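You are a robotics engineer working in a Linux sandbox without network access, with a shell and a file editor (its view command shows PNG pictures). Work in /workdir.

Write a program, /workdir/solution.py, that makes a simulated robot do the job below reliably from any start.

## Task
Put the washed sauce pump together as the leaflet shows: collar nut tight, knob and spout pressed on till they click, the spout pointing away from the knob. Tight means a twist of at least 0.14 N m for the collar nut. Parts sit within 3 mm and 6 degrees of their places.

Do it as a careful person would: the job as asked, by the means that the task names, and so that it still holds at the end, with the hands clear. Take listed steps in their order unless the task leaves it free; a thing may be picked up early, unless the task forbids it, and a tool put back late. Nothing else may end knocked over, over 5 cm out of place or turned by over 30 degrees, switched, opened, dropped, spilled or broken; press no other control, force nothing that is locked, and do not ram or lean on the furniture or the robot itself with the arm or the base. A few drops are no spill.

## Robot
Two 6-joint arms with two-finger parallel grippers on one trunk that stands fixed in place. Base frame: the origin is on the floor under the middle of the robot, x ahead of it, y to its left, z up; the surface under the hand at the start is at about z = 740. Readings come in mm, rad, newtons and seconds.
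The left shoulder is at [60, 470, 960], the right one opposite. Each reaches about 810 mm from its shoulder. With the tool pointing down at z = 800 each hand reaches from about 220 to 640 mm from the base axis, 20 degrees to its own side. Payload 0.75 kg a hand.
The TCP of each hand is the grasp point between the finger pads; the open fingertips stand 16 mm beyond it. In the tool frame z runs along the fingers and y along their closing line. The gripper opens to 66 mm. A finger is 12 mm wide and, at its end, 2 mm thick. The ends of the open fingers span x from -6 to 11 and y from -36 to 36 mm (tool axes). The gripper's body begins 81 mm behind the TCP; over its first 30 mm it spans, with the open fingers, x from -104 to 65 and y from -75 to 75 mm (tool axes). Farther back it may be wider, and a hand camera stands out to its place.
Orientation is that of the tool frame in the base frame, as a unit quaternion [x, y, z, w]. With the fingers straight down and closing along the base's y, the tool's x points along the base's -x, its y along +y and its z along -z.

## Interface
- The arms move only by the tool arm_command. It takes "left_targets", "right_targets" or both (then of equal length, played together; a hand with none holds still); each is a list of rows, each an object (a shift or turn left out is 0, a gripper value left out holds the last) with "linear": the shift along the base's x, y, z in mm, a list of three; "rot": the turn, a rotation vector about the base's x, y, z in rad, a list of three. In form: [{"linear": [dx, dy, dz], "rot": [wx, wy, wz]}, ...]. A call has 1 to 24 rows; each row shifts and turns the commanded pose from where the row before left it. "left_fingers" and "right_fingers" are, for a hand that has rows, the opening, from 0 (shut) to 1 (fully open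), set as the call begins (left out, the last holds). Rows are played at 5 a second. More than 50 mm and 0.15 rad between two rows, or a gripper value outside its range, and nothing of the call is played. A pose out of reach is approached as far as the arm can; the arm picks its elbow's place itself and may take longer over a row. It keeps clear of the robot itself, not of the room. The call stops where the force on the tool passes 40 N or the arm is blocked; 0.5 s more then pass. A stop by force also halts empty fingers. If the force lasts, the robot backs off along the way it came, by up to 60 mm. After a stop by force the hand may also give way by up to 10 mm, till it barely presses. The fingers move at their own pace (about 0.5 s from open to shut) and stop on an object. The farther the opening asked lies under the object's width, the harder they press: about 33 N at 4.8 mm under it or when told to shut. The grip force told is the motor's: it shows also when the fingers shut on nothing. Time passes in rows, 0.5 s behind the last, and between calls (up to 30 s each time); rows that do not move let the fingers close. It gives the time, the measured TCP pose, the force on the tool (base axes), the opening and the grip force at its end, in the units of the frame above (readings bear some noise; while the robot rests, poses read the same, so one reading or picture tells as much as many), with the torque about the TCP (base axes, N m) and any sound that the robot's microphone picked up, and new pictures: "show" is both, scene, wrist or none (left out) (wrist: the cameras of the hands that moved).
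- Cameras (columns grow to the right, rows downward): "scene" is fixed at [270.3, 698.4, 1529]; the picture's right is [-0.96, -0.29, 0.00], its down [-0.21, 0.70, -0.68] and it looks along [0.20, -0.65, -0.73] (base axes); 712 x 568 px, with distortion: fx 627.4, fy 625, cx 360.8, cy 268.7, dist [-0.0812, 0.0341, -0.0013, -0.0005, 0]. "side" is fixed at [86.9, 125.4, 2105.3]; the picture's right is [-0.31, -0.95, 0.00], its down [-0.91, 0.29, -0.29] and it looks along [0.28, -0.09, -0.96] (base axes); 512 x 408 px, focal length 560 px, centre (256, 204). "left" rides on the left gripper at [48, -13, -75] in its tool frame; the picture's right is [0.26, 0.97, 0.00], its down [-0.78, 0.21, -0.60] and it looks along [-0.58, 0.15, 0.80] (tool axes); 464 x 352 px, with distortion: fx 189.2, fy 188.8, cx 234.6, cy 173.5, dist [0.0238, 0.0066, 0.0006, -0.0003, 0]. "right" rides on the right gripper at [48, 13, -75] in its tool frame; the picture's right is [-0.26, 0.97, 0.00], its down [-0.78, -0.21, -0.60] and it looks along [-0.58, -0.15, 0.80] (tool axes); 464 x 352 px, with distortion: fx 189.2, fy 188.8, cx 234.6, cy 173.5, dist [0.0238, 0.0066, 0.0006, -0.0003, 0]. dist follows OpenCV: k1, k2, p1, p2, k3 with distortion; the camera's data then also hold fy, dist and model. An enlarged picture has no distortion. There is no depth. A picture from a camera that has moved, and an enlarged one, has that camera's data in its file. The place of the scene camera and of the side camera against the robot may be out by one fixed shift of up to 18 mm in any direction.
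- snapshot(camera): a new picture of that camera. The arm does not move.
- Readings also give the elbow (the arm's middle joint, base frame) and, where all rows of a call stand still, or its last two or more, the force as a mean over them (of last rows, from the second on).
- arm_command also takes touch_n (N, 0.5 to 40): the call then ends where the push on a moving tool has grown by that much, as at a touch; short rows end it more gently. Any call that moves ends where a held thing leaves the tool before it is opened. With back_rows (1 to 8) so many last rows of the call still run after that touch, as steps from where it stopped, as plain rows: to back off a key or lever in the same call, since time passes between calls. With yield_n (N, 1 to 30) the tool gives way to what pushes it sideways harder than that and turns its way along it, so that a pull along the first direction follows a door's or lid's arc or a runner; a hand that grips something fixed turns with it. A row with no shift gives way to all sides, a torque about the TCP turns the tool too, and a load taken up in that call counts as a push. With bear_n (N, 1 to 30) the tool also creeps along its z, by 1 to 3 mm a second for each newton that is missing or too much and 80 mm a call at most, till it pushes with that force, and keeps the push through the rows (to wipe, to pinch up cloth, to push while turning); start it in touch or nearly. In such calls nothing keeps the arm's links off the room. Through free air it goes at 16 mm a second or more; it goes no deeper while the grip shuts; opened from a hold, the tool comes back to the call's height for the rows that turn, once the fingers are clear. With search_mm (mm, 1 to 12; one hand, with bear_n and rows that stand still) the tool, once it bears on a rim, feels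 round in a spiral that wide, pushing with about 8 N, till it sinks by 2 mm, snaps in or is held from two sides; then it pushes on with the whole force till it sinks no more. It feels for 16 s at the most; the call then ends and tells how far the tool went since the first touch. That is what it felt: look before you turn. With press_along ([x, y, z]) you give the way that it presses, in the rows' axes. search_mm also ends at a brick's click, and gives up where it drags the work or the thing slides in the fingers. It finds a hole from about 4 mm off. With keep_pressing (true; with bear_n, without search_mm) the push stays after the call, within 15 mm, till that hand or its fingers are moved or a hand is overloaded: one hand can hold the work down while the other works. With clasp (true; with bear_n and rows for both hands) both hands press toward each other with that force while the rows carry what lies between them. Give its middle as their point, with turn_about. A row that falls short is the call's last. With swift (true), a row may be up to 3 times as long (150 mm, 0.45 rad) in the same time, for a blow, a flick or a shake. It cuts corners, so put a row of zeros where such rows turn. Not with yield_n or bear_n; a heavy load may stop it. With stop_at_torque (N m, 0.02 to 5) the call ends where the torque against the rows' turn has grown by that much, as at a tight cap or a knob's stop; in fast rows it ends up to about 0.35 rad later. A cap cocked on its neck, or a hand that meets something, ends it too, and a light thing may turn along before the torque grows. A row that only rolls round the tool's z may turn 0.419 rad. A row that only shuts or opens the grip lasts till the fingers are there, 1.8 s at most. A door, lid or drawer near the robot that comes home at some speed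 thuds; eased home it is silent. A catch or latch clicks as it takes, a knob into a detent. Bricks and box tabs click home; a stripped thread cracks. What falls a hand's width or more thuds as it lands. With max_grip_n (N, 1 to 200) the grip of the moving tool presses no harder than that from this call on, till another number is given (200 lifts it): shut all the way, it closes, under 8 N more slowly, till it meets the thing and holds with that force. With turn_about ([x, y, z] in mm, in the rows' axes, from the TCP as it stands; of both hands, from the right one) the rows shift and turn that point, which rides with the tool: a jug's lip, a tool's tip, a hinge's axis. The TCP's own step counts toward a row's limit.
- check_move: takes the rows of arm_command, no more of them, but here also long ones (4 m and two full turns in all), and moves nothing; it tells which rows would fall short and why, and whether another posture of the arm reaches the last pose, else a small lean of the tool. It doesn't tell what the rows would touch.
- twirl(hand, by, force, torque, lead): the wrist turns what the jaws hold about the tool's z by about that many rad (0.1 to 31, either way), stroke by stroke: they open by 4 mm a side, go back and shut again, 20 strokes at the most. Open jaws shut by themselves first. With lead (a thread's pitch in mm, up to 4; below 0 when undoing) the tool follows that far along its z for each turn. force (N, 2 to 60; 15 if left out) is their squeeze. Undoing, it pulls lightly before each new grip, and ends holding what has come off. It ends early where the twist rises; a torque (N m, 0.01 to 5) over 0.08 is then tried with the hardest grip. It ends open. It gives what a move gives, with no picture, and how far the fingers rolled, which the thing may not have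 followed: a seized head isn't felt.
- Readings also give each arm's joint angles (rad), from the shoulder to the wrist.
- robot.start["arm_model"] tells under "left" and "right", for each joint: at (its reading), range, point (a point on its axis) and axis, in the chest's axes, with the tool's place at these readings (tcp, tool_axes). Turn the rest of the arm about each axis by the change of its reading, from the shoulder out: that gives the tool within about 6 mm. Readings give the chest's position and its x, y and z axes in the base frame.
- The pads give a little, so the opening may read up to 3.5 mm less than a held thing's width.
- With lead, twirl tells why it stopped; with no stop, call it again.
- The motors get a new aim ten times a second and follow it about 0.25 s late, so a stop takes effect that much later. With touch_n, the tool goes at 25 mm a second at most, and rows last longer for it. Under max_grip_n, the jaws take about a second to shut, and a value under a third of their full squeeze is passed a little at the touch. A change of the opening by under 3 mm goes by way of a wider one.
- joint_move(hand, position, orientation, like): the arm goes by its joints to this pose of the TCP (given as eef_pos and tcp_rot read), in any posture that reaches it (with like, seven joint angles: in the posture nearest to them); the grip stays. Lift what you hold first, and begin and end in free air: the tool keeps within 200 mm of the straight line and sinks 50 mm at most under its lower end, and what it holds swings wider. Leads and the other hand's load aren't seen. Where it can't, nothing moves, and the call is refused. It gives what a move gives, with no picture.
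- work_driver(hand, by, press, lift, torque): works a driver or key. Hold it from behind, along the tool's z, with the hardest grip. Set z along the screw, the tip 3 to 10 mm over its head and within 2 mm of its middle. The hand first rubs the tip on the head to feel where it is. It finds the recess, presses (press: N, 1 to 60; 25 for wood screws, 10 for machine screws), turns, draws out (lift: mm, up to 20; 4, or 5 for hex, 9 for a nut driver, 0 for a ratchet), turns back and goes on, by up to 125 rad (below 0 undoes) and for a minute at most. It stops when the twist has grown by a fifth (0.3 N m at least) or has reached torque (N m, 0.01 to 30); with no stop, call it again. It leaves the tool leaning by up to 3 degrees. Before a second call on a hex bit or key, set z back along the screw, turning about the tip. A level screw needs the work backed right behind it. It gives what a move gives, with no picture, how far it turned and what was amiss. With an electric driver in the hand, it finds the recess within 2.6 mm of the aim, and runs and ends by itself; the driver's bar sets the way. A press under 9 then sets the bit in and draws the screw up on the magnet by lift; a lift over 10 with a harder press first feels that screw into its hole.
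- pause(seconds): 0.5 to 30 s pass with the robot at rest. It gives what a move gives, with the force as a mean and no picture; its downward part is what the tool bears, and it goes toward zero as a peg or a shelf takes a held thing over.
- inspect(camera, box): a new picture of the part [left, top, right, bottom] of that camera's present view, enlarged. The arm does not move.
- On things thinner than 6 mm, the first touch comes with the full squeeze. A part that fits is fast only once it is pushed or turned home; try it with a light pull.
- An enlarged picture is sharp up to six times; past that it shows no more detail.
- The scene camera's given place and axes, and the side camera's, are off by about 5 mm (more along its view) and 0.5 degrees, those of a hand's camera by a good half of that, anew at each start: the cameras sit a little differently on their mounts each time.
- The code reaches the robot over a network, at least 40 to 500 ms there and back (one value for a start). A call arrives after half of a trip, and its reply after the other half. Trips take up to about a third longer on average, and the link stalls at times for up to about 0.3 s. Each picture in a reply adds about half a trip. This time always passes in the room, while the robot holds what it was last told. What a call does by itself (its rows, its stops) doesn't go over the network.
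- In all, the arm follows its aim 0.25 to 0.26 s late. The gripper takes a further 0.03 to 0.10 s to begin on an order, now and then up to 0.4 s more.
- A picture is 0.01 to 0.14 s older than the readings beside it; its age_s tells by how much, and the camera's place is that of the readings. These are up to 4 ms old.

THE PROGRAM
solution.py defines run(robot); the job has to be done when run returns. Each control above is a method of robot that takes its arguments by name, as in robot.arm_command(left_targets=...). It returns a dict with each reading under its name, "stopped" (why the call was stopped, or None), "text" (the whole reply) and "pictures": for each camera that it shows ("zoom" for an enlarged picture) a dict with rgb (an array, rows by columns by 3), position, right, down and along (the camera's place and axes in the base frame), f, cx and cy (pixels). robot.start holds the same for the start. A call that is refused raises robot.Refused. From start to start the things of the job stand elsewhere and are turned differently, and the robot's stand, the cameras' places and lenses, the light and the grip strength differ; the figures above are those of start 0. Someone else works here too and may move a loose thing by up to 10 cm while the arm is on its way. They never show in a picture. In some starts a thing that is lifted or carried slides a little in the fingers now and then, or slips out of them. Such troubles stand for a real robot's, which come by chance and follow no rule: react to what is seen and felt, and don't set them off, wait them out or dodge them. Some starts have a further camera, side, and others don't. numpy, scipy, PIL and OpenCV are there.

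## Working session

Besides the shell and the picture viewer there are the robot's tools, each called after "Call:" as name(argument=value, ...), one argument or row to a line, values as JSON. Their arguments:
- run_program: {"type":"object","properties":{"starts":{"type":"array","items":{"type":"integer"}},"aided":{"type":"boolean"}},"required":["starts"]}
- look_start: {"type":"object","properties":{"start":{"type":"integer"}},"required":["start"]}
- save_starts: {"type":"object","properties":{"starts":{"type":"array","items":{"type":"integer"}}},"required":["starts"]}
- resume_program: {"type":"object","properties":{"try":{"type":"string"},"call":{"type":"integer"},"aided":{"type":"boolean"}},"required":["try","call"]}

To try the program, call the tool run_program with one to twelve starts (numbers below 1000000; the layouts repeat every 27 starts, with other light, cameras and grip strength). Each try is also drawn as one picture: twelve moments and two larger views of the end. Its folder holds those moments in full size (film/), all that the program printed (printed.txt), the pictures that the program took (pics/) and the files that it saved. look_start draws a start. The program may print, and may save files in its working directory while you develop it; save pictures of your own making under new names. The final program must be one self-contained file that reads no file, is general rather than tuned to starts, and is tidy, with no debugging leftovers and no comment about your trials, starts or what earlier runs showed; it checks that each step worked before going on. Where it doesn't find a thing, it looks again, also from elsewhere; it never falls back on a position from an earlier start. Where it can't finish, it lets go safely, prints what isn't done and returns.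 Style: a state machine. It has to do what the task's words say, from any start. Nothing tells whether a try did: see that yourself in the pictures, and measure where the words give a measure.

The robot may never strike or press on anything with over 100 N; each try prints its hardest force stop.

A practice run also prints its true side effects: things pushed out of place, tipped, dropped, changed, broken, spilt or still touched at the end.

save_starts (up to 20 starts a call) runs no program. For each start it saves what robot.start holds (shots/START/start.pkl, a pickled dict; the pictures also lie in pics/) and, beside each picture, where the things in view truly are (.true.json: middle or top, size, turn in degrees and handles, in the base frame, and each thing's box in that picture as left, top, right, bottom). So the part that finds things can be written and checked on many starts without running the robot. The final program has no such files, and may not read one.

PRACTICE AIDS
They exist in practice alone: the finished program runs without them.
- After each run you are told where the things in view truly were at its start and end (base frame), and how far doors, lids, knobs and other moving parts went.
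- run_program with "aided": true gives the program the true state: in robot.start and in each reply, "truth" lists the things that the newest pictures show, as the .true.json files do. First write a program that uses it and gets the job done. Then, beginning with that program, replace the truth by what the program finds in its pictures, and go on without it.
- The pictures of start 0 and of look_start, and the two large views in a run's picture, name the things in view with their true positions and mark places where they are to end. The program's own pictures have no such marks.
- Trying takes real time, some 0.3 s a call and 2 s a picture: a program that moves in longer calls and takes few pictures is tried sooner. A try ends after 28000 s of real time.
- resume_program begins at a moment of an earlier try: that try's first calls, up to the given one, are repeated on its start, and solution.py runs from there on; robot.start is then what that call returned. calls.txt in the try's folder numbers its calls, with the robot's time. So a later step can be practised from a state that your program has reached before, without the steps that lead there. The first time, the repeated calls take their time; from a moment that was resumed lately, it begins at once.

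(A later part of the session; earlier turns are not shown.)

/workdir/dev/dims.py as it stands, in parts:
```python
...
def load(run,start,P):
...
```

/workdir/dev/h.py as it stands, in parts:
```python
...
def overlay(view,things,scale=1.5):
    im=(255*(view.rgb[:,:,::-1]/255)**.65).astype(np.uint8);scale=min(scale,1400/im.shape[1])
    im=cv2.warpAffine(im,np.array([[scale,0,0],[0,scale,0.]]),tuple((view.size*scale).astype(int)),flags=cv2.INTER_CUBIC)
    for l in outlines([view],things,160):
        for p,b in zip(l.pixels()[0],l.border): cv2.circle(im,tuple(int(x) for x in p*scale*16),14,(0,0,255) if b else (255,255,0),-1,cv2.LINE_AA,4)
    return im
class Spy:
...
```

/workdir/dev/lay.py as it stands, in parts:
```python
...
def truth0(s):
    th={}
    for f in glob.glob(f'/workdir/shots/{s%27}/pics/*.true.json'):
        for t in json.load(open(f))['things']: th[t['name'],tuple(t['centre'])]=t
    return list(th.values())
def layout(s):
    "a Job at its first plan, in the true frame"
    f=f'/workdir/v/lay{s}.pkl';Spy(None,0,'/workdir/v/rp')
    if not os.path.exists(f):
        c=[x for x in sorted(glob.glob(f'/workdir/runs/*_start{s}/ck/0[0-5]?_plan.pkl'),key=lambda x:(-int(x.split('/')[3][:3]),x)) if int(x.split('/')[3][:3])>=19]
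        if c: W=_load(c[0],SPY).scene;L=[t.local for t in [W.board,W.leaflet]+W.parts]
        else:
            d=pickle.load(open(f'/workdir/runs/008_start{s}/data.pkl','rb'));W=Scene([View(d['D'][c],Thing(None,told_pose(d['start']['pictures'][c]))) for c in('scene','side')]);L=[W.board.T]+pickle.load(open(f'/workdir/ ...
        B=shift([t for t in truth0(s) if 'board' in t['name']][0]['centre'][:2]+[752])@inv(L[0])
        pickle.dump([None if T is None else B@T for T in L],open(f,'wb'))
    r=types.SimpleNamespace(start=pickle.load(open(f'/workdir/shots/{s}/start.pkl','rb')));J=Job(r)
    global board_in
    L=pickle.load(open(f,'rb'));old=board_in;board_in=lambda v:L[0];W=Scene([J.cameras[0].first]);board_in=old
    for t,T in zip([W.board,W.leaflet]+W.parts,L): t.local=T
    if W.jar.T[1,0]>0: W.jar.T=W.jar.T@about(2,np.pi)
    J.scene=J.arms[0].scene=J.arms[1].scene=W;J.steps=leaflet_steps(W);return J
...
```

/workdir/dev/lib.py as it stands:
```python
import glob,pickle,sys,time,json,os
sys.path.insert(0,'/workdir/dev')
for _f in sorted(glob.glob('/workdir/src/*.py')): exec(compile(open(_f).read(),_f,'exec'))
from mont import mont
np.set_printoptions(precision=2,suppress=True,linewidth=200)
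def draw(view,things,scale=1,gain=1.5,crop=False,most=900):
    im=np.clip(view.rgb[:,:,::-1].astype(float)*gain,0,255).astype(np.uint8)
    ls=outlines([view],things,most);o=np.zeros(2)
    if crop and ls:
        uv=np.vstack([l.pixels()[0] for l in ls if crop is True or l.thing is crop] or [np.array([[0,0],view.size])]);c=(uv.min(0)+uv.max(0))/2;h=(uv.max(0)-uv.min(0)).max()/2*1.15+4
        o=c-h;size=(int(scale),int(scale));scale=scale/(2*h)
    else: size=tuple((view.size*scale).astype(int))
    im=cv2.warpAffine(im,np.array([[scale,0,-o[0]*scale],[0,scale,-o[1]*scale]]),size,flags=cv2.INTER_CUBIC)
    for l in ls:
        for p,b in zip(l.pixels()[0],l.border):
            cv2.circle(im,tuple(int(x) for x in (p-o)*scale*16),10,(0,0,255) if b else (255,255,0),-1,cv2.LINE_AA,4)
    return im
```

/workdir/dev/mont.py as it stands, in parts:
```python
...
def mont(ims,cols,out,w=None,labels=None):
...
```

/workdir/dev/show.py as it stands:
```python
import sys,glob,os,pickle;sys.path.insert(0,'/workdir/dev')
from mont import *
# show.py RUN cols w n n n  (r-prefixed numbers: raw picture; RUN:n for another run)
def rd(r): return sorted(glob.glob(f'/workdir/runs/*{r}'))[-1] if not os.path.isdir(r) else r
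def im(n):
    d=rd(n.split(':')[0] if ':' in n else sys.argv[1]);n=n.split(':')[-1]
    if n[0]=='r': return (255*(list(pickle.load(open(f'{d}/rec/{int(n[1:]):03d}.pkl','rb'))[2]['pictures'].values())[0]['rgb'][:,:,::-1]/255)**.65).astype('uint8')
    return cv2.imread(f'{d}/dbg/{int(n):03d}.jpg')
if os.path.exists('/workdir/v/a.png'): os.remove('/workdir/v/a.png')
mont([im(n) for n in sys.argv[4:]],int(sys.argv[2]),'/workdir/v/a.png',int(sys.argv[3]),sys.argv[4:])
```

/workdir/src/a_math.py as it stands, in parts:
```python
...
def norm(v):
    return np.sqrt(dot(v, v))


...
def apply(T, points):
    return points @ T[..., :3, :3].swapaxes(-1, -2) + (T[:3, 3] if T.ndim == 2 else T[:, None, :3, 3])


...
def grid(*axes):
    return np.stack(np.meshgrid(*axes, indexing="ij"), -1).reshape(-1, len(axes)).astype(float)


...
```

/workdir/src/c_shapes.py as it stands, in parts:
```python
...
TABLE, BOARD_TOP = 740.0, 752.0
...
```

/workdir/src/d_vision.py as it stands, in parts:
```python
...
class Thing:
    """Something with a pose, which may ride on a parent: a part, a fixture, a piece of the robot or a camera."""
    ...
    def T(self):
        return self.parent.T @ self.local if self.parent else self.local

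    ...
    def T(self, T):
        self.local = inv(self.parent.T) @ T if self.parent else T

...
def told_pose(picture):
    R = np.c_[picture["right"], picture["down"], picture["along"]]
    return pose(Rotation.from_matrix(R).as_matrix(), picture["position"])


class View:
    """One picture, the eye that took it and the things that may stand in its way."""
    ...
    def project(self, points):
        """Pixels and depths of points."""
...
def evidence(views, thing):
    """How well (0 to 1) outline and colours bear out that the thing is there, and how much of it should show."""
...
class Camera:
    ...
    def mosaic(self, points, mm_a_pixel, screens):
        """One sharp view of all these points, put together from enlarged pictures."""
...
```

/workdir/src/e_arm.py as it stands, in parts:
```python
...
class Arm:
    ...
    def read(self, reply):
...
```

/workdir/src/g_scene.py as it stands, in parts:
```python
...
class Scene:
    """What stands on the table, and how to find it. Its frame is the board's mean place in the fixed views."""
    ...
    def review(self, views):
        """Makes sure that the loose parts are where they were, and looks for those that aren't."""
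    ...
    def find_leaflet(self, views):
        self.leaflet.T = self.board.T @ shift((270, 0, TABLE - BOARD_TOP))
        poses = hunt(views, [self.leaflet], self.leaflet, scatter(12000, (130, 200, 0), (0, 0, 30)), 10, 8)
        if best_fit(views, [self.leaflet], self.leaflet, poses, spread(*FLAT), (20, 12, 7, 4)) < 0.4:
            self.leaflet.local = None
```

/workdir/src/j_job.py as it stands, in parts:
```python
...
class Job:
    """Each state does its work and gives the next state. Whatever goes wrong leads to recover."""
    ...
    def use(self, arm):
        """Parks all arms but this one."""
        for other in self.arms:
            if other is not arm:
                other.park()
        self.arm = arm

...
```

Call:
run_program(
  starts=[34,41,27,28,43,45,30,46],
  aided=true,
)

```text
start 34: the program ran to its end; ended at 1143 s after 652 calls; force stops 0; side effects: none; picture: runs/022_start34/film.png
truly, at the start (base frame, mm): pump body middle [543.0, -343.0, 808.0], turned -35.0 degrees; jar lid middle [550.0, 157.0, 768.0], turned -176.0 degrees; valve ball middle [390.0, -142.0, 766.0], turned 90.0 degrees; valve ball middle [390.0, -195.0, 766.0], turned 90.0 degrees; pump spring middle [298.0, 205.0, 762.0], turned 143.0 degrees; pump plunger middle [383.0, 149.0, 799.0], turned 84.0 degrees; portion ring middle [470.0, -174.0, 758.0], turned -44.0 degrees; portion ring middle [603.0, -45.0, 758.0], turned 109.0 degrees; collar nut middle [451.0, -254.0, 766.0], turned -97.0 degrees; plunger knob middle [415.0, 230.0, 763.0], turned -94.0 degrees; pump spout middle [590.0, -197.0, 760.0], turned 23.0 degrees; sauce jar middle [525.0, -50.0, 799.0], turned -90.0 degrees; draining board middle [475.0, -50.0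, 757.0], turned -90.0 degrees; red napkin middle [386.0, 406.0, 765.0], its own corners [[406.0, 393.0, 743.0], [313.0, 486.0, 743.0], [307.0, 443.0, 743.0], [382.0, 358.0, 743.0]], 24% lying open
truly, at the end (base frame, mm): pump body middle [445.0, -50.0, 816.0], turned -93.0 degrees; jar lid middle [444.0, -51.0, 856.0], turned -94.0 degrees; pump spring middle [446.0, -27.0, 808.0], turned 27.0 degrees; pump plunger middle [447.0, -27.0, 878.0], turned 160.0 degrees; portion ring middle [447.0, -27.0, 884.0], turned -92.0 degrees; portion ring middle [447.0, -27.0, 896.0], turned 59.0 degrees; collar nut middle [446.0, -26.0, 864.0], turned -158.0 degrees; plunger knob middle [447.0, -27.0, 924.0], turned 127.0 degrees; pump spout middle [442.0, -113.0, 888.0], turned -92.0 degrees; red napkin middle [386.0, 406.0, 765.0], its own corners [[406.0, 393.0, 743.0], [313.0, 486.0, 743.0], [307.0, 443.0, 743.0], [382.0, 358.0, 743.0]], 24% lying open
The pump is put together.

start 41: the program ran to its end; ended at 1250 s after 754 calls; force stops 0; side effects: none; picture: runs/022_start41/film.png
truly, at the start (base frame, mm): pump body middle [381.0, 105.0, 808.0], turned 81.0 degrees; jar lid middle [561.0, 275.0, 768.0], turned 57.0 degrees; valve ball middle [390.0, -42.0, 766.0], turned 90.0 degrees; valve ball middle [390.0, -95.0, 766.0], turned 90.0 degrees; pump spring middle [308.0, -46.0, 751.0], turned 90.0 degrees; pump plunger middle [613.0, 135.0, 799.0], turned -115.0 degrees; portion ring middle [610.0, 60.0, 758.0], turned 122.0 degrees; portion ring middle [303.0, 124.0, 746.0], turned 164.0 degrees; collar nut middle [308.0, 223.0, 754.0], turned 60.0 degrees; plunger knob middle [355.0, 375.0, 754.0], turned 149.0 degrees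; pump spout middle [449.0, -253.0, 762.0], turned 58.0 degrees; sauce jar middle [525.0, 50.0, 799.0], turned -90.0 degrees; draining board middle [475.0, 50.0, 757.0], turned -90.0 degrees
truly, at the end (base frame, mm): pump body middle [514.0, -9.0, 816.0], turned -89.0 degrees; jar lid middle [514.0, -9.0, 856.0], turned -89.0 degrees; valve ball middle [515.0, -40.0, 841.0], turned -76.0 degrees; pump spring middle [514.0, 16.0, 808.0], turned 44.0 degrees; pump plunger middle [514.0, 15.0, 878.0], turned -119.0 degrees; portion ring middle [514.0, 15.0, 884.0], turned 120.0 degrees; portion ring middle [514.0, 15.0, 896.0], turned 177.0 degrees; collar nut middle [514.0, 15.0, 864.0], turned 161.0 degrees; plunger knob middle [514.0, 15.0, 924.0], turned 14.0 degrees; pump spout middle [515.0, -72.0, 888.0], turned -89.0 degrees; red napkin middle [386.0, 506.0, 765.0], its own corners [[406.0, 493.0, 743.0], [313.0, 586.0, 743.0], [307.0, 543.0, 743.0], [382.0, 458.0, 743.0]], 24% lying open; folded teal t-shirt middle [478.0, -514.0, 769.0], turned -89.0 degrees; folded teal t-shirt middle [495.0, -509.0, 749.0], turned -91.0 degrees
The pump is put together.

start 27: the program ran to its end; ended at 1594 s after 791 calls; force stops 0; side effects: none; picture: runs/022_start27/film.png
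truly, at the start (base frame, mm): pump body middle [448.0, -167.0, 808.0], turned -40.0 degrees; jar lid middle [524.0, 284.0, 768.0], turned 103.0 degrees; valve ball middle [390.0, -42.0, 766.0], turned 90.0 degrees; valve ball middle [390.0, -95.0, 766.0], turned 90.0 degrees; pump spring middle [529.0, 161.0, 774.0], turned 3.0 degrees; pump plunger middle [310.0, 368.0, 787.0], turned 118.0 degrees; portion ring middle [590.0, -123.0, 758.0], turned -50.0 degrees; portion ring middle [317.0, 142.0, 746.0], turned 1.0 degrees; collar nut middle [316.0, 47.0, 760.0], turned -180.0 degrees; plunger knob middle [287.0, 216.0, 751.0], turned -90.0 degrees; pump spout middle [610.0, 49.0, 764.0], turned -89.0 degrees; sauce jar middle [525.0, 50.0, 799.0], turned -90.0 degrees; draining board middle [475.0, 50.0, 757.0], turned -90.0 degrees; red napkin middle [386.0, 506.0, 765.0], its own corners [[406.0, 493.0, 743.0], [313.0, 586.0, 743.0], [307.0, 543.0, 743.0], [381.0, 459.0, 743.0]], 24% lying open
truly, at the end (base frame, mm): pump body middle [512.0, 25.0, 816.0], turned -88.0 degrees; jar lid middle [512.0, 24.0, 856.0], turned -88.0 degrees; pump spring middle [512.0, 48.0, 808.0], turned 2.0 degrees; pump plunger middle [512.0, 48.0, 878.0], turned 10.0 degrees; portion ring middle [512.0, 48.0, 896.0], turned -62.0 degrees; portion ring middle [512.0, 48.0, 884.0], turned -75.0 degrees; collar nut middle [512.0, 48.0, 864.0], turned 94.0 degrees; plunger knob middle [512.0, 48.0, 924.0], turned 129.0 degrees; pump spout middle [514.0, -38.0, 888.0], turned -88.0 degrees; red napkin middle [386.0, 506.0, 765.0], its own corners [[406.0, 493.0, 743.0], [313.0, 586.0, 743.0], [307.0, 543.0, 743.0], [381.0, 459.0, 743.0]], 24% lying open; folded teal t-shirt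 middle [478.0, -514.0, 769.0], turned -89.0 degrees; folded teal t-shirt middle [495.0, -509.0, 749.0], turned -91.0 degrees
The pump is put together.

start 28: the program ran to its end; ended at 1003 s after 558 calls; force stops 0; side effects: none; picture: runs/022_start28/film.png
truly, at the start (base frame, mm): pump body middle [542.0, -192.0, 808.0], turned -141.0 degrees; jar lid middle [545.0, 357.0, 768.0], turned 103.0 degrees; valve ball middle [390.0, -42.0, 766.0], turned 90.0 degrees; valve ball middle [390.0, -95.0, 766.0], turned 90.0 degrees; pump spring middle [449.0, 199.0, 774.0], turned 18.0 degrees; pump plunger middle [630.0, 189.0, 787.0], turned -180.0 degrees; portion ring middle [324.0, 112.0, 746.0], turned -40.0 degrees; portion ring middle [310.0, 4.0, 746.0], turned 135.0 degrees; collar nut middle [515.0, 189.0, 766.0], turned 80.0 degrees; plunger knob middle [410.0, 342.0, 763.0], turned 158.0 degrees; pump spout middle [353.0, -197.0, 764.0], turned 149.0 degrees; sauce jar middle [525.0, 50.0, 799.0], turned -90.0 degrees; draining board middle [475.0, 50.0, 757.0], turned -90.0 degrees; red napkin middle [386.0, 506.0, 765.0], its own corners [[406.0, 493.0, 743.0], [313.0, 586.0, 743.0], [307.0, 543.0, 743.0], [382.0, 458.0, 743.0]], 24% lying open
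truly, at the end (base frame, mm): pump body middle [526.0, 52.0, 816.0], turned -90.0 degrees; jar lid middle [525.0, 50.0, 856.0], turned -90.0 degrees; pump spring middle [527.0, 76.0, 808.0], turned -44.0 degrees; pump plunger middle [526.0, 75.0, 878.0], turned 156.0 degrees; portion ring middle [526.0, 75.0, 896.0], turned -39.0 degrees; portion ring middle [526.0, 75.0, 884.0], turned 146.0 degrees; collar nut middle [526.0, 75.0, 864.0], turned 119.0 degrees; plunger knob middle [526.0, 75.0, 924.0], turned 66.0 degrees; pump spout middle [526.0, -12.0, 888.0], turned -90.0 degrees; red napkin middle [386.0, 506.0, 765.0], its own corners [[406.0, 493.0, 743.0], [313.0, 586.0, 743.0], [307.0, 543.0, 743.0], [382.0, 458.0, 743.0]], 24% lying open; folded teal t-shirt middle [478.0, -514.0, 769.0], turned -89.0 degrees; folded teal t-shirt middle [495.0, -509.0, 749.0], turned -91.0 degrees
The pump is put together.

start 43: the program ran to its end; ended at 518 s after 238 calls; force stops 0; side effects: none; picture: runs/022_start43/film.png
truly, at the start (base frame, mm): pump body middle [601.0, -101.0, 808.0], turned -55.0 degrees; jar lid middle [552.0, 271.0, 768.0], turned -40.0 degrees; valve ball middle [390.0, -42.0, 766.0], turned 90.0 degrees; valve ball middle [390.0, -95.0, 766.0], turned 90.0 degrees; pump spring middle [316.0, 216.0, 762.0], turned 35.0 degrees; pump plunger middle [303.0, 54.0, 787.0], turned 115.0 degrees; portion ring middle [449.0, -26.0, 758.0], turned -104.0 degrees; portion ring middle [507.0, -242.0, 758.0], turned -76.0 degrees; collar nut middle [293.0, 321.0, 754.0], turned 59.0 degrees; plunger knob middle [374.0, 304.0, 763.0], turned 163.0 degrees; pump spout middle [342.0, -82.0, 762.0], turned 6.0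 degrees; sauce jar middle [525.0, 50.0, 799.0], turned -90.0 degrees; draining board middle [475.0, 50.0, 757.0], turned -90.0 degrees; red napkin middle [386.0, 506.0, 765.0], its own corners [[406.0, 493.0, 743.0], [313.0, 586.0, 743.0], [307.0, 543.0, 743.0], [382.0, 458.0, 743.0]], 24% lying open
truly, at the end (base frame, mm): pump body middle [526.0, 52.0, 816.0], turned -91.0 degrees; jar lid middle [526.0, 51.0, 856.0], turned -89.0 degrees; pump spring middle [316.0, 216.0, 762.0], turned 35.0 degrees; pump plunger middle [303.0, 54.0, 787.0], turned 115.0 degrees; portion ring middle [449.0, -26.0, 758.0], turned -104.0 degrees; portion ring middle [507.0, -242.0, 758.0], turned -76.0 degrees; collar nut middle [293.0, 321.0, 754.0], turned 59.0 degrees; plunger knob middle [374.0, 304.0, 763.0], turned 163.0 degrees; pump spout middle [342.0, -82.0, 762.0], turned 6.0 degrees; red napkin middle [386.0, 506.0, 765.0], its own corners [[406.0, 493.0, 743.0], [313.0, 586.0, 743.0], [307.0, 543.0, 743.0], [382.0, 458.0, 743.0]], 24% lying open; blue marker peg middle [644.0, 525.0, 760.0], turned -90.0 degrees; blue glass cloth middle [541.0, 633.0, 765.0], its own corners [[471.0, 634.0, 745.0], [511.0, 571.0, 743.0], [594.0, 582.0, 743.0], [527.0, 654.0, 743.0]], 23% lying open; parts holder middle [658.0, 565.0, 754.0], turned -90.0 degrees; caddy divider middle [675.0, 565.0, 779.0], turned -90.0 degrees; red marker peg middle [644.0, 605.0, 760.0], turned -90.0 degrees; sauce jar middle [525.0, 50.0, 799.0], turned -90.0 degrees
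TROUBLES spring

start 45: the program ran to its end; ended at 1596 s after 716 calls; force stops 0; side effects: none; picture: runs/022_start45/film.png
truly, at the start (base frame, mm): pump body middle [476.0, -316.0, 808.0], turned 35.0 degrees; jar lid middle [585.0, 155.0, 768.0], turned -90.0 degrees; valve ball middle [440.0, -142.0, 766.0], turned 90.0 degrees; valve ball middle [440.0, -195.0, 766.0], turned 90.0 degrees; pump spring middle [347.0, 226.0, 762.0], turned -169.0 degrees; pump plunger middle [663.0, 182.0, 799.0], turned 99.0 degrees; portion ring middle [387.0, 51.0, 758.0], turned -116.0 degrees; portion ring middle [366.0, -59.0, 746.0], turned -177.0 degrees; collar nut middle [615.0, -191.0, 766.0], turned 50.0 degrees; plunger knob middle [370.0, 105.0, 754.0], turned 25.0 degrees; pump spout middle [377.0, -370.0, 751.0], turned -28.0 degrees; sauce jar middle [575.0, -50.0, 799.0], turned -90.0 degrees; draining board middle [525.0, -50.0, 757.0], turned -90.0 degrees; red napkin middle [436.0, 406.0, 765.0], its own corners [[456.0, 393.0, 743.0], [363.0, 486.0, 743.0], [357.0, 443.0, 743.0], [432.0, 358.0, 743.0]], 24% lying open
truly, at the end (base frame, mm): pump body middle [575.0, -48.0, 816.0], turned -92.0 degrees; jar lid middle [575.0, -50.0, 856.0], turned -91.0 degrees; pump spring middle [577.0, -24.0, 808.0], turned 69.0 degrees; pump plunger middle [576.0, -25.0, 878.0], turned 57.0 degrees; portion ring middle [576.0, -25.0, 884.0], turned -165.0 degrees; portion ring middle [576.0, -25.0, 896.0], turned -124.0 degrees; collar nut middle [576.0, -25.0, 864.0], turned 33.0 degrees; plunger knob middle [576.0, -25.0, 924.0], turned 27.0 degrees; pump spout middle [573.0, -111.0, 888.0], turned -92.0 degrees; red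 napkin middle [436.0, 406.0, 765.0], its own corners [[456.0, 393.0, 743.0], [363.0, 486.0, 743.0], [357.0, 443.0, 743.0], [432.0, 358.0, 743.0]], 24% lying open
The pump is put together.

start 30: the program ran to its end; ended at 1106 s after 638 calls; force stops 0; side effects: none; picture: runs/022_start30/film.png
truly, at the start (base frame, mm): pump body middle [571.0, -272.0, 808.0], turned -166.0 degrees; jar lid middle [591.0, 155.0, 768.0], turned -96.0 degrees; valve ball middle [440.0, -192.0, 766.0], turned 90.0 degrees; valve ball middle [440.0, -245.0, 766.0], turned 90.0 degrees; pump spring middle [367.0, -17.0, 762.0], turned 34.0 degrees; pump plunger middle [447.0, -154.0, 799.0], turned 39.0 degrees; portion ring middle [495.0, 170.0, 758.0], turned -26.0 degrees; portion ring middle [479.0, 104.0, 758.0], turned 136.0 degrees; collar nut middle [390.0, 76.0, 766.0], turned -103.0 degrees; plunger knob middle [402.0, 200.0, 763.0], turned -18.0 degrees; pump spout middle [543.0, -396.0, 764.0], turned -166.0 degrees; sauce jar middle [575.0, -100.0, 799.0], turned -90.0 degrees; red napkin middle [436.0, 356.0, 765.0], its own corners [[456.0, 343.0, 743.0], [363.0, 436.0, 743.0], [357.0, 393.0, 743.0], [432.0, 308.0, 743.0]], 24% lying open; draining board middle [525.0, -100.0, 757.0], turned -90.0 degrees
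truly, at the end (base frame, mm): pump body middle [576.0, -98.0, 816.0], turned -90.0 degrees; jar lid middle [575.0, -99.0, 856.0], turned -91.0 degrees; pump spring middle [576.0, -73.0, 808.0], turned 60.0 degrees; pump plunger middle [576.0, -74.0, 878.0], turned 141.0 degrees; portion ring middle [576.0, -74.0, 884.0], turned -80.0 degrees; portion ring middle [576.0, -74.0, 896.0], turned 81.0 degrees; collar nut middle [576.0, -75.0, 864.0], turned -89.0 degrees; plunger knob middle [576.0, -74.0, 924.0], turned -102.0 degrees; pump spout middle [574.0, -161.0, 888.0], turned -92.0 degrees; red napkin middle [436.0, 356.0, 765.0], its own corners [[456.0, 343.0, 743.0], [363.0, 436.0, 743.0], [357.0, 393.0, 743.0], [432.0, 308.0, 743.0]], 24% lying open
The pump is put together.

start 46: the program ran to its end; ended at 1302 s after 719 calls; force stops 0; side effects: none; picture: runs/022_start46/film.png
truly, at the start (base frame, mm): pump body middle [359.0, -29.0, 796.0], turned -95.0 degrees; jar lid middle [611.0, 279.0, 768.0], turned -44.0 degrees; valve ball middle [440.0, -92.0, 766.0], turned 90.0 degrees; valve ball middle [440.0, -145.0, 766.0], turned 90.0 degrees; pump spring middle [366.0, 161.0, 762.0], turned 175.0 degrees; pump plunger middle [681.0, 26.0, 787.0], turned 16.0 degrees; portion ring middle [374.0, -285.0, 746.0], turned -178.0 degrees; portion ring middle [467.0, 114.0, 758.0], turned -15.0 degrees; collar nut middle [368.0, -168.0, 761.0], turned -93.0 degrees; plunger knob middle [484.0, 288.0, 763.0], turned 38.0 degrees; pump spout middle [593.0, -277.0, 762.0], turned 145.0 degrees; sauce jar middle [575.0, 0.0, 799.0], turned -90.0 degrees; draining board middle [525.0, 0.0, 757.0], turned -90.0 degrees
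truly, at the end (base frame, mm): pump body middle [554.0, -94.0, 816.0], turned -88.0 degrees; jar lid middle [554.0, -95.0, 856.0], turned -87.0 degrees; valve ball middle [555.0, -126.0, 841.0], turned -68.0 degrees; pump spring middle [553.0, -70.0, 808.0], turned 108.0 degrees; pump plunger middle [553.0, -71.0, 878.0], turned 13.0 degrees; portion ring middle [554.0, -71.0, 896.0], turned -103.0 degrees; portion ring middle [554.0, -71.0, 884.0], turned -67.0 degrees; collar nut middle [553.0, -71.0, 864.0], turned 131.0 degrees; plunger knob middle [553.0, -71.0, 924.0], turned -28.0 degrees; pump spout middle [556.0, -157.0, 888.0], turned -88.0 degrees; red napkin middle [436.0, 456.0, 765.0], its own corners [[456.0, 443.0, 743.0], [363.0, 536.0, 743.0], [357.0, 493.0, 743.0], [432.0, 408.0, 743.0]], 24% lying open
The pump is put together.
```

```bash
cd /workdir && cp -r src v/src_022 && W=170 dev/tb 022 'CAMERAS|TUG|RELAY|   !'
```

```text
== 022_start27 786 FINISH  right t=1572 real=2910 cpu=337 mem=435
 0 CAMERAS scene right left side
 17 TUG pump body t=4
 30 TUG [-0.1 -30. -0.] [2.9 2.9 -3.7]
 69 RELAY [468. -189. 752.]
 82 TROUBLE the pump body is not where it was
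    82 true [458 -135 808] t0 y14 mine None
121 RELAY [378. -219. 752.]
128 RELAY [468. -189. 752.]
143 RELAY [379. 6. 752.]
183 TUG lid left t=360
198 TUG [0.2 -15. -0.] [5.6 6.9 -2.8]
636 RELAY [505. -21. 871.]
704 RELAY [379. 21. 752.]
726 RELAY [503. -18. 871.]
== 022_start28 553 FINISH  right t=984 real=2119 cpu=240 mem=387
 0 CAMERAS scene right left side
498 RELAY [528. 12. 870.]
== 022_start30 632 FINISH  right t=1086 real=2368 cpu=250 mem=402
 0 CAMERAS scene right left side
 65 RELAY [431. -47. 752.]
240 TROUBLE the collar nut is not where it was
   240 true [390 76 766] t0 y-103 mine None
576 RELAY [571. -121. 872.]
== 022_start34 646 FINISH  right t=1124 real=2448 cpu=285 mem=307
 0 CAMERAS scene right left
 8 TUG pump body t=4
 21 TUG [-90. -0.4 -0.] [0.9 1.2 -4.5]
 81 TUG lid right t=130
 96 TUG [0.3 15. -0.] [5.3 -8.6 -3.4]
590 RELAY [432. -77. 872.]
== 022_start41 748 FINISH  right t=1230 real=2504 cpu=298 mem=395
 0 CAMERAS scene right left side
 15 TUG pump body t=4
 28 TUG [-0.5 -75. 0.] [5.3 6.7 -2.6]
 58 RELAY [387. 78. 752.]
128 RELAY [387. 138. 752.]
169 TROUBLE the lid doesn't go in
   169 true [517 -6 882] t2 y-89 mine [518. -7. 877.]
196 TROUBLE the lid doesn't go in
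   196 true [516 -9 882] t2 y-89 mine [519. -9. 877.]
197 RELAY [387. 78. 752.]
362 TROUBLE the collar nut is not where it was
   362 true [284 318 754] t0 y59 mine None
695 RELAY [518. -43. 871.]
== 022_start43 232 APPROACH spring right t=501 real=949 cpu=110 mem=305
 0 CAMERAS scene right left
 29 RELAY [507. -129. 752.]
183 TROUBLE the spring is not where it was
   183 true [316 216 762] t0 y35 mine None
195 TROUBLE the spring is not where it was
   195 true [316 216 762] t0 y35 mine None
207 TROUBLE the spring is not where it was
   207 true [316 216 762] t0 y35 mine None
238 TROUBLE the spring is not where it was
   238 true [316 216 762] t0 y35 mine None
== 022_start45 710 FINISH  right t=1571 real=2833 cpu=292 mem=323
 0 CAMERAS scene right left side
 35 RELAY [526. -266. 752.]
123 TROUBLE the lid doesn't go in
   123 true [576 -49 881] t1 y-90 mine [582. -38. 877.]
143 TROUBLE the lid doesn't go in
   143 true [576 -48 882] t1 y-90 mine [581. -38. 879.]
144 RELAY [587. 139. 752.]
658 RELAY [577. -68. 869.]
== 022_start46 713 FINISH  right t=1282 real=2610 cpu=299 mem=293
 0 CAMERAS scene right left
 59 TUG lid right t=91
 73 TUG [-1.1 -105. -0.] [6.4 6.3 -2.9]
 80 TUG lid t=140
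 91 TUG [1. -30. 0.] [7.1 5.1 -2.6]
 98 TUG lid t=174
110 TUG [0.7 -15. 0.] [6.5 5.9 -3.]
130 RELAY [432. 8. 752.]
604 RELAY [552. -133. 870.]
627 TROUBLE the spout doesn't go down
   627 true [523 -126 901] t1 y-177 mine [520. -134. 898.]
628 RELAY [432. -37. 752.]
650 RELAY [551. -133. 870.]
```

```bash
cd /workdir && dev/lg 022_start43 0 12 | cut -c1-120; dev/lg 022_start43 170 240 | cut -c1-140
```

```text
 0 CAMERAS scene right left
 0 SURVEY t=0
 6 find jar 0.64 [527. 66. 799.]
 6 find lid 0.79 [554. 288. 768.]
 6 find pump body 0.73 [604. -85. 808.]
 6 find collar nut 0.55 [295. 338. 754.]
 6 find knob 0.72 [317. 233. 758.]
 6 find spout 0.71 [344. -66. 761.]
 6 find plunger 0.67 [305. 71. 787.]
 6 find spring 0.54 [320. 52. 762.]
 6 find ring 0.85 [509. -226. 758.]
 6 find ring 0.79 [451. -10. 758.]
 6 find ball 0.84 [392. -79. 766.]
 6 find ball 0.84 [392. -27. 766.]
 6 MAKE_ROOM pump body t=4
 6 PLAN pump body t=4
 6 pick 3.54 right 23
 6 true [601 -101 808] t0 y-55 mine [604. -85. 808.]
 6 APPROACH pump body t=4
 9 fingers 0.63 [4.9 -3. 1.8][-0.1 0.4 -0.3]
 9 orient 0.80 [-3.8 26.7 -7.7][-3.5 -2.2 3.5] at [533. -124. 994.] pitch -66
 11 orient 0.79 [1.9 1.6 0.][-0.5 0.5 0.] at [594. -144. 899.] pitch -60
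 12 loose pump body 0.75 82 [0.5 0.1 -1.1][-0.1 0.7 -0.1]
 12 loose pump body 0.18 -18 [0.2 -2.5 2.][2.4 -1.2 -1.6]
 12 pick 3.45 right 23
 12 TAKE pump body right t=28
171 gauge 91 88 78 92 [0.5 0.2 0.6] [-0.5 -0.8 2.] miss [-0.6 -1.2 -0.1][0.2 0.9 -1.8]
172 lower -0.50 F [-12.3 9.6 -1.2]
173 grip 29.70 0.10 [0.2 0.2 -0.] F [-7.7 4.6 -0.2]
174 CHECK ball left t=358
176 orient 0.71 [-0.3 0.2 0.1][-0.2 0.2 -0.1] at [511. 44. 918.] pitch -23
176 track jar 0.78 [-0.7 -1.1 0.7][-0.3 0.1 -0.]
177 track jar 0.82 [-0.7 0.6 -0.5][0.2 0.5 0.5]
177 inside 0.36 0.70
177 TRUE [525, 50, 799.0] -90.00 | body [1 2] z760 t0 y-91 | lid [1 1] z840 t0 y-89 | ball [0 -30] z832 t108 y173 | ball [1 25] z776 t143 y-
177 NEXT_STEP ball left t=359
177 MAKE_ROOM spring left t=359
177 PLAN spring left t=359
177 pick 0.61 left 24
177 true [316 216 762] t0 y35 mine [320. 52. 762.]
177 APPROACH spring left t=359
182 orient 0.61 [-0.1 0.6 -1.1][-0.8 1.1 0.3] at [335. 51. 841.] pitch 23
183 loose spring 0.02 -60 [18.2 3.7 13.2][-1.8 0.8 13.4]
183 loose spring 0.02 -52 [1.9 6. -2.][2. -1. 16.6]
183 loose spring 0.02 -59 [3. 7.1 -3.3][3.4 -0.1 17.7]
183 loose spring -0.02 -58 [2. 3.9 -1.1][-1. 4.8 -2.2]
183 loose spring -0.01 -60 [1.4 5.2 -2.1][-1.5 -3.2 19.8]
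183 loose spring 0.05 -38 [-15.7 -2.3 -11.][-16.8 6.1 -11.7]
183 find spring False False
183 TROUBLE the spring is not where it was
183 true [316 216 762] t0 y35 mine None
183 pick 0.61 left 24
183 RECOVER spring left t=381
184 SURVEY spring left t=385
191 find spring 0.64 [535. 19. 872.]
191 MAKE_ROOM spring t=395
191 PLAN spring t=395
191 pick 0.46 left 24
191 true [316 216 762] t0 y35 mine [535. 19. 872.]
191 APPROACH spring t=395
194 orient 0.64 [-1.7 -1.5 -0.6][-0.3 -0.3 0.1] at [515. 42. 942.] pitch 37
195 loose spring 0.08 -41 [-0. 10. 0.2][5.5 6.6 4.8]
195 loose spring 0.07 -43 [0.2 -2.1 -1.][0.3 0.2 -1.7]
195 loose spring 0.09 -40 [-3.7 3.3 -1.2][-2.2 -0. -16.]
195 loose spring 0.13 -33 [-3.3 3.2 -1.6][-2.3 -0.6 2.8]
195 loose spring 0.10 -37 [-6. 5.8 -1.1][-0.7 -0.2 -0.1]
195 loose spring 0.05 -38 [2.7 -4.9 -2.9][-0.6 0.6 13.2]
195 find spring False False
195 TROUBLE the spring is not where it was
195 true [316 216 762] t0 y35 mine None
195 pick 0.46 left 24
195 RECOVER spring left t=407
196 SURVEY spring left t=411
203 find spring 0.66 [534. 20. 871.]
203 MAKE_ROOM spring t=419
203 PLAN spring t=419
203 pick 0.58 left 24
203 true [316 216 762] t0 y35 mine [534. 20. 871.]
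203 APPROACH spring t=419
206 orient 0.69 [-0.9 -3.3 -0.5][-0.1 -0.3 0.1] at [516. 40. 940.] pitch 39
207 loose spring 0.05 -41 [3.1 2.1 -0.2][0.8 1.2 -0.3]
207 loose spring 0.09 -35 [-3.4 3. -1.3][-0.9 0.7 15.3]
207 loose spring 0.07 -38 [-1.2 1.1 0.2][0.2 0.8 -16.5]
207 loose spring 0.12 -32 [-6.2 8.4 2.7][-0. -1.1 22.6]
207 loose spring 0.08 -38 [-2.9 3.9 0.4][1.5 0.5 6.9]
207 loose spring 0.10 -37 [-6.3 7.4 0.6][-0.1 0.2 -9.]
207 find spring False False
207 TROUBLE the spring is not where it was
207 true [316 216 762] t0 y35 mine None
207 pick 0.58 left 24
207 RECOVER spring left t=432
208 SURVEY spring left t=437
214 find spring False False
214 SEARCH spring t=444
217 orient 0.73 [-1.3 0.1 1.2][-0.1 -0.2 -0.1] at [563. 159. 894.] pitch -60
217 find spring False False
223 orient 0.89 [-1.7 1.4 3.8][-0.4 -0.5 -0.3] at [583. -31. 900.] pitch -68
223 find spring False False
228 orient 0.79 [-1. -0.5 0.4][0. -0.4 0.1] at [366. 160. 911.] pitch 15
228 find spring False False
232 orient 0.79 [-1.2 5.1 1.3][-1. -0.2 -0.1] at [362. -3. 925.] pitch 22
232 find spring 0.61 [464. 469. 752.]
232 MAKE_ROOM spring right t=501
232 PLAN spring right t=501
232 pick 4.45 left 24
232 true [316 216 762] t0 y35 mine [464. 469. 752.]
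232 APPROACH spring right t=501
237 orient 0.39 [-6.6 2.4 5.1][-1. -0.2 -0.] at [458. 430. 816.] pitch -37
238 loose spring 0.03 -63 [0.2 0.4 -0.][-0. -0.1 12.4]
238 loose spring 0.04 -60 [-3.5 0.7 0.][-12.4 59.6 -5.9]
238 loose spring 0.06 -46 [-3.9 -19.5 -11.4][-88.5 -13.1 -10.3]
238 loose spring 0.03 -49 [0.2 -20.2 -11.6][-83.9 -34.4 9.6]
238 loose spring 0.06 -43 [-4.3 -23.8 -11.3][-88.5 -14. -9.4]
238 loose spring 0.04 -60 [-1.9 -0.5 0.1][19. -56.8 3.2]
238 find spring False False
238 TROUBLE the spring is not where it was
238 true [316 216 762] t0 y35 mine None
```

```bash
cd /workdir && python3 dev/show.py 022_start43 1 1400 6 && cat dev/off.py dev/t_survey.py dev/mont.py
```

```text
from lib import *
def truth(s):
    th={}
    for f in glob.glob(f'/workdir/shots/{s%27}/pics/*.true.json')+glob.glob(f'/workdir/shots/{s}/pics/*.true.json'):
        for t in json.load(open(f))['things']: th[t['name'],tuple(t['centre'])]=t
    return list(th.values())
def surveyed(s,cams=('scene','side')):
    d=pickle.load(open(glob.glob(f'/workdir/runs/008_start{s}/data.pkl')[0],'rb'));S=d['start']
    return S,[View(d['D'][c],Thing(None,told_pose(S['pictures'][c]))) for c in cams]
import pickle,time,os
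np.set_printoptions(precision=2,suppress=True,linewidth=200)
def run(robot):
    log=open('log.txt','w')
    def P(*a): print(*a,file=log,flush=True)
    start=int(os.getcwd().split('start')[-1]);t0=time.time()
    arms=[Arm(robot,h) for h in('left','right')]
    cams=[Camera(robot,c,Thing(None,told_pose(robot.start['pictures'][c]))) for c in('scene','side') if c in robot.start['pictures']]
    G=np.array([(x,y,750) for x in np.linspace(280,710,10) for y in np.linspace(-420,400,16)])
    def occl(A,q,eye):
        F=A.links.frames(q);pts=np.vstack([np.linspace(F[i][:3,3],F[j][:3,3],7) for i,j in((1,2),(2,3),(3,6))]);r=np.r_[[50]*7,[45]*7,45,50,75,85,70,45,30]
        w=unit(G-eye);d=norm(np.cross(w[:,None],(pts-eye)[None]));return (d<r).any(1).mean()
    for A in arms:
        A.park=min([np.array([a,-.9,2.25,0,1.5,0]) for a in(.5,0,-.6,-1.2)],key=lambda q:occl(A,q,cams[0].eye.T[:3,3]))
        A.jump(A.park);P(A.park,A.reply['t'],time.time()-t0)
    area=np.array(list(itertools.product((250,760),(-480,480),(740,800))))
    D={}
    for c in cams:
        v=c.mosaic(area,.8,[]);D[c.name]=dict(rgb=v.rgb,f=v.f[0],cx=v.centre[0]+.5,cy=v.centre[1]+.5);P(v.size,time.time()-t0)
    pickle.dump(dict(D=D,start=robot.start,q=[A.q for A in arms]),open('data.pkl','wb'))
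    if start not in(0,9): return
    R=[]
    for A in arms:
        osend=A.send
        def send(*a,**k):
            osend(*a,**k);R.append((A.side,A.aim,A.q,A.force,A.torque,A.reply['t']))
        A.send=send
        az=A.side*.75
        for r,tilt in((400,20),(670,38),(540,10),(480,-20)):
            T=shift(A.links.shoulder+[r*np.cos(az),r*np.sin(az),-20])@about(2,az+.3)@about(1,np.pi-tilt*DEG)
            q=A.links.nearest(T,A.q);A.follow(np.linspace(A.q,q,int(abs(q-A.q).sum()/.14)+2)[1:])
            P('at',r,tilt,step_to(A.hand.T,T)[:3],((A.aim-A.q)*1e3).round())
            for i in range(2):
                A.read(robot.pause(seconds=2));P('  creep',((A.aim-A.q)*1e3).round())
            for d in((0,0,-30),(3,0,0),(0,3,0),(-3,-3,0),(0,0,-8),(0,0,20)):
                T=shift(d)@T;o=[]
                for i in range(4):
                    A.glide(T);o.append(step_to(A.hand.T,T)[:3].round(1))
                    if norm(o[-1])<.8: break
                P('  ',d,*o,(A.leads*1e3).round().astype(int).tolist())
        A.follow(np.linspace(A.q,A.park,20)[1:])
    pickle.dump(R,open('moves.pkl','wb'))
import sys,cv2,numpy as np
def mont(ims,cols,out,w=None,labels=None):
    ims=[cv2.imread(i) if isinstance(i,str) else i for i in ims]
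    if w: ims=[cv2.resize(i,(w,int(i.shape[0]*w/i.shape[1])),interpolation=cv2.INTER_AREA if w<i.shape[1] else cv2.INTER_CUBIC) for i in ims]
    H=max(i.shape[0] for i in ims);W=max(i.shape[1] for i in ims)
    rows=(len(ims)+cols-1)//cols
    M=np.zeros((rows*H,cols*W,3),np.uint8)
    for k,i in enumerate(ims):
        if i.ndim==2: i=cv2.cvtColor(i,cv2.COLOR_GRAY2BGR)
        i=i.copy()
        if labels: cv2.putText(i,str(labels[k]),(3,14),0,0.5,(0,255,255),1)
        M[k//cols*H:k//cols*H+i.shape[0],k%cols*W:k%cols*W+i.shape[1]]=i
    cv2.imwrite(out,M)
if __name__=='__main__':
    out,cols,w=sys.argv[1],int(sys.argv[2]),int(sys.argv[3])
    fs=sys.argv[4:]
    mont(fs,cols,out,w or None,[f.split('/')[1][-8:]+':'+f.split('/')[-1][:-4] for f in fs])
```

View /workdir/v/a.png

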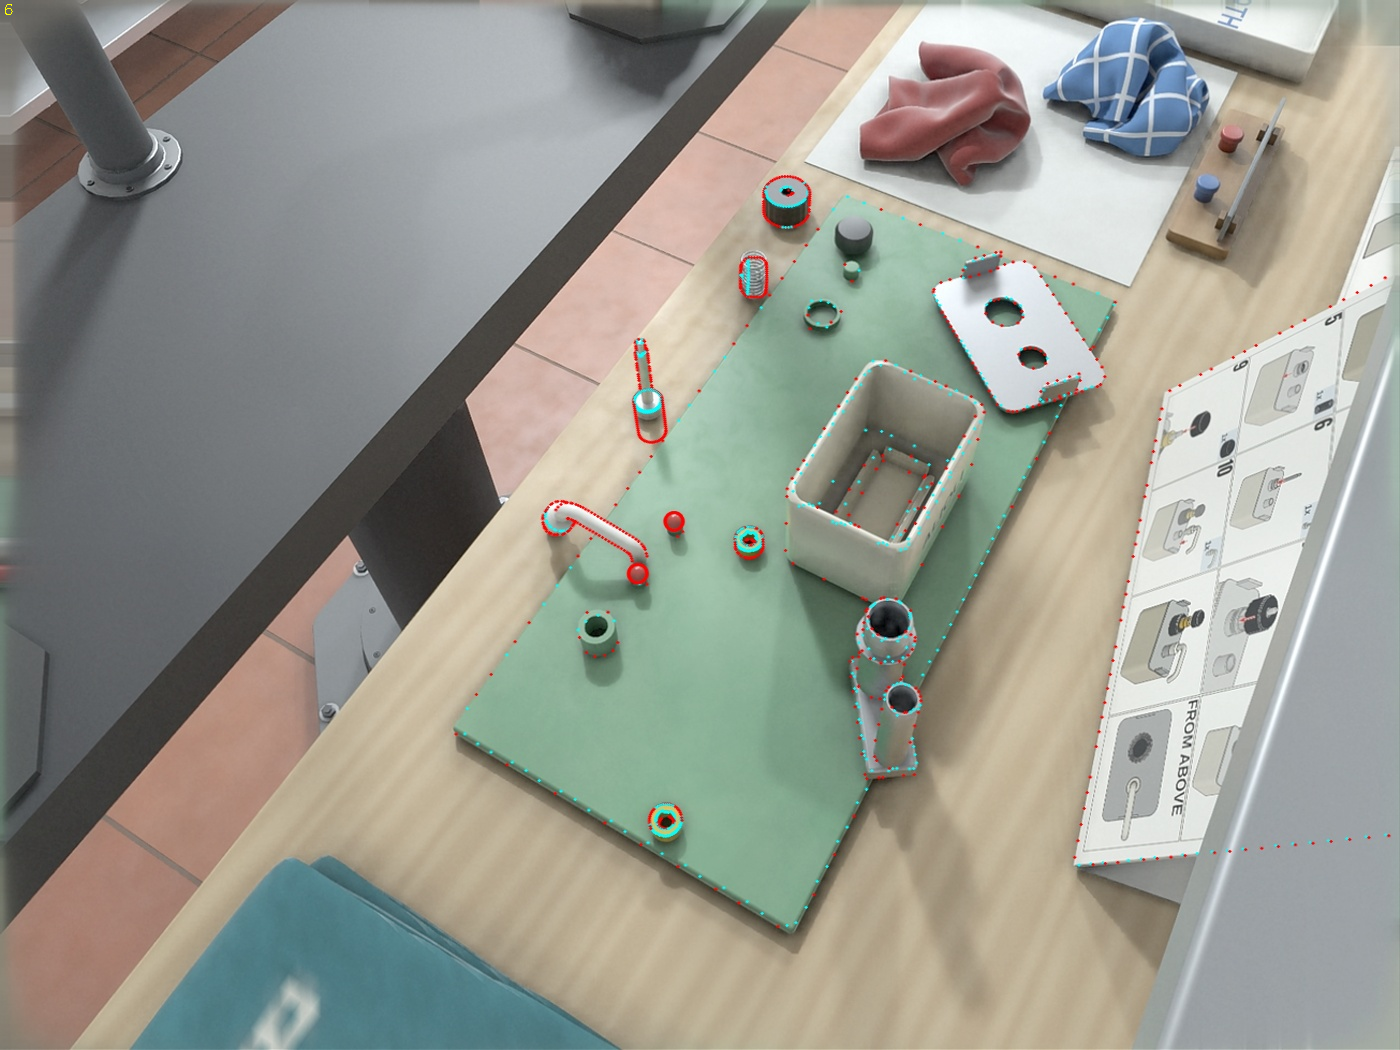

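```bash
cd /workdir && cat > dev/sv.py <<'E'
exec(open('/workdir/dev/lay.py').read())
os.makedirs('/workdir/v/sv',exist_ok=True)
def gather():
    for d in sorted(glob.glob('/workdir/runs/*_start*')):
        s=int(d.split('start')[-1]);f=f'/workdir/v/sv/{s}.pkl';n=int(os.path.basename(d)[:3])
        if os.path.exists(f): continue
        if n==8:
            x=pickle.load(open(d+'/data.pkl','rb'));pickle.dump([(x['D'][c],told_pose(x['start']['pictures'][c])) for c in x['D']],open(f,'wb'))
        elif n>=19 and os.path.exists(d+'/start.pkl'):
            try:
                spy=Spy(None,0,'/workdir/v/rp',d);spy.start=pickle.load(open(d+'/start.pkl','rb'));J=Job(spy);J.use(None)
                V=[c.mosaic(grid((250, 760), (-480, 480), (TABLE, TABLE + 60)), 0.8, []) for c in J.cameras]
                pickle.dump([(dict(rgb=v.rgb,f=v.f[0],cx=v.centre[0]+.5,cy=v.centre[1]+.5),v.eye.T) for v in V],open(f,'wb'))
            except BaseException as e: print(d,repr(e)[:80])
def views_of(s,n=2): return [View(p,Thing(None,T)) for p,T in pickle.load(open(f'/workdir/v/sv/{s}.pkl','rb'))[:n]]
SV=sorted(int(os.path.basename(f)[:-4]) for f in glob.glob('/workdir/v/sv/*.pkl'))
def true_at(s,W):
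    tr=truth0(s);b=np.array([t for t in tr if 'board' in t['name']][0]['centre']);off=(W.board.T[:3,3]-b)*(1,1,0)
    return lambda p:[(np.array(t['centre'])+off,t) for t in tr if t['name'].endswith(p.name.split()[-1])]
def err(at,p):
    if p.local is None: return 999
    return min(norm((c-p.middle)[:2]) for c,t in at(p))
Spy(None,0,'/workdir/v/rp')
E
cat > /tmp/t4.py <<'E'
exec(open('/workdir/dev/sv.py').read())
cv2.setNumThreads(1)
n=int(sys.argv[1])
for s in [int(a) for a in sys.argv[2:]] or SV:
    V=views_of(s,n)
    if len(V)<n: continue
    t0=time.process_time();W=Scene(V);W.find_leaflet(V);W.review(V);at=true_at(s,W)
    print(s,n,'%.0fs'%(time.process_time()-t0),'' if W.leaflet.local is not None else 'NOLEAF',*['%s%s'%('%d'%(100*evidence(V,p)[0]) if p.local is not None else '--','' if err(at,p)<8 else '(%s %d)'%(p.name,err(at,p))) for p in W.parts],flush=True)
E
python3 -c "
exec(open('/workdir/dev/sv.py').read());gather()"; ls v/sv | wc -l; export OMP_NUM_THREADS=1 OPENBLAS_NUM_THREADS=1; (python3 /tmp/t4.py 1 0 1 2 3 4 5 6 7 8 9 10 11 12 14 > v/1.txt 2>&1 & python3 /tmp/t4.py 1 15 16 17 18 19 27 28 30 34 41 43 45 46 > v/2.txt 2>&1; wait); cat v/1.txt v/2.txt
```

```text
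28
0 1 6s  77 81 64 70 70 55 74 85 77 --(ring 999) 87 87
1 1 6s  82 78 71 78 82 83 76 80 83 83 86 86
2 1 6s  81 80 66 77 78 83 76 71(spring 11) 85 82 86 86
3 1 6s  78 82 64 73 84 73 78 78 81 80 86 82
4 1 6s  80 85 73 76 73 71(spout 8) 82 59 85 83 87 86
5 1 8s  --(jar 999) 82 75 50 71 74 51(plunger 277) 53(spring 100) 74 58 84 73
6 1 6s  76 78 --(pump body 999) 76 86 79 71 77 85 84 86 86
7 1 5s  79 79 73 76 85 74 80 76(spring 15) 85 81 86 86
8 1 6s  --(jar 999) 62 72 47 69 74 54 59(spring 17) 75 66 85 84
9 1 7s  81 86 78 68 70(knob 409) 75 54 81 85 53 86 85
10 1 5s  82 83 74 72 73 76 63 79(spring 12) 81 71 86 81
11 1 5s  81 83 70 76 73 79 69 73 80 80 86 86
12 1 4s  80 81 56 79 79 80 66 77 85 81 86 86
14 1 6s  78 74 66 76 56 82 54 64 74 --(ring 999) 86 86
15 1 5s  81 81 66 70 80 79 78 64 85 84 86 74
16 1 5s  79 78 54 78 85 83 76 76 85 85 86 81
17 1 6s  76 79 --(pump body 999) 74 86 77 71 78 85 80 86 86
18 1 5s  78 84 75 50(collar nut 13) 83 77 78 76 86 85 86 86
19 1 6s  76 82 68 69 77 80 67 72 86 81 86 86
27 1 6s  83 87 58 68 77 75 76 63 77 --(ring 999) 86 86
28 1 6s  80 76 73 76 68 75 72 83 84 83 87 87
30 1 6s  80 81 55 74 83 68 67 74 74 76 77 77
34 1 5s  75 85 74 77 71 80 66 76 75 73 86 85
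41 1 7s  53 79 74 67 71 80 63 66 79 --(ring 999) 83 82
43 1 6s  65 79 73 54 71(knob 105) 71 66 54(spring 179) 85 79 84 83
45 1 5s  78 77 74 --(collar nut 999) 82(knob 9) 77 81 79 86 84 87 86
46 1 5s  79 84 68 73 74 80 67 68 79 84 87 86
```

```bash
cd /workdir && cat > /tmp/t5.py <<'E'
exec(open('/workdir/dev/sv.py').read())
ims=[]
for s in map(int,sys.argv[1:]):
    V=views_of(s,1);W=Scene(V);W.find_leaflet(V);W.review(V);v=V[0]
    im=overlay(v,W.things,1);k=im.shape[1]/v.size[0]
    uv=v.project(apply(W.board.T,grid((-210,200),(-340,340),(0,100))))[0]*k;a=np.maximum(uv.min(0),0).astype(int);b=uv.max(0).astype(int)
    im=im[a[1]:b[1],a[0]:b[0]];z=640/max(im.shape);im=cv2.resize(im,None,fx=z,fy=z,interpolation=cv2.INTER_AREA);ims.append(im)
mont(ims,3,'/workdir/v/a.png',None,sys.argv[1:])
E
python3 /tmp/t5.py 5 8 6 17 9 45
```

```text
(no output)
```

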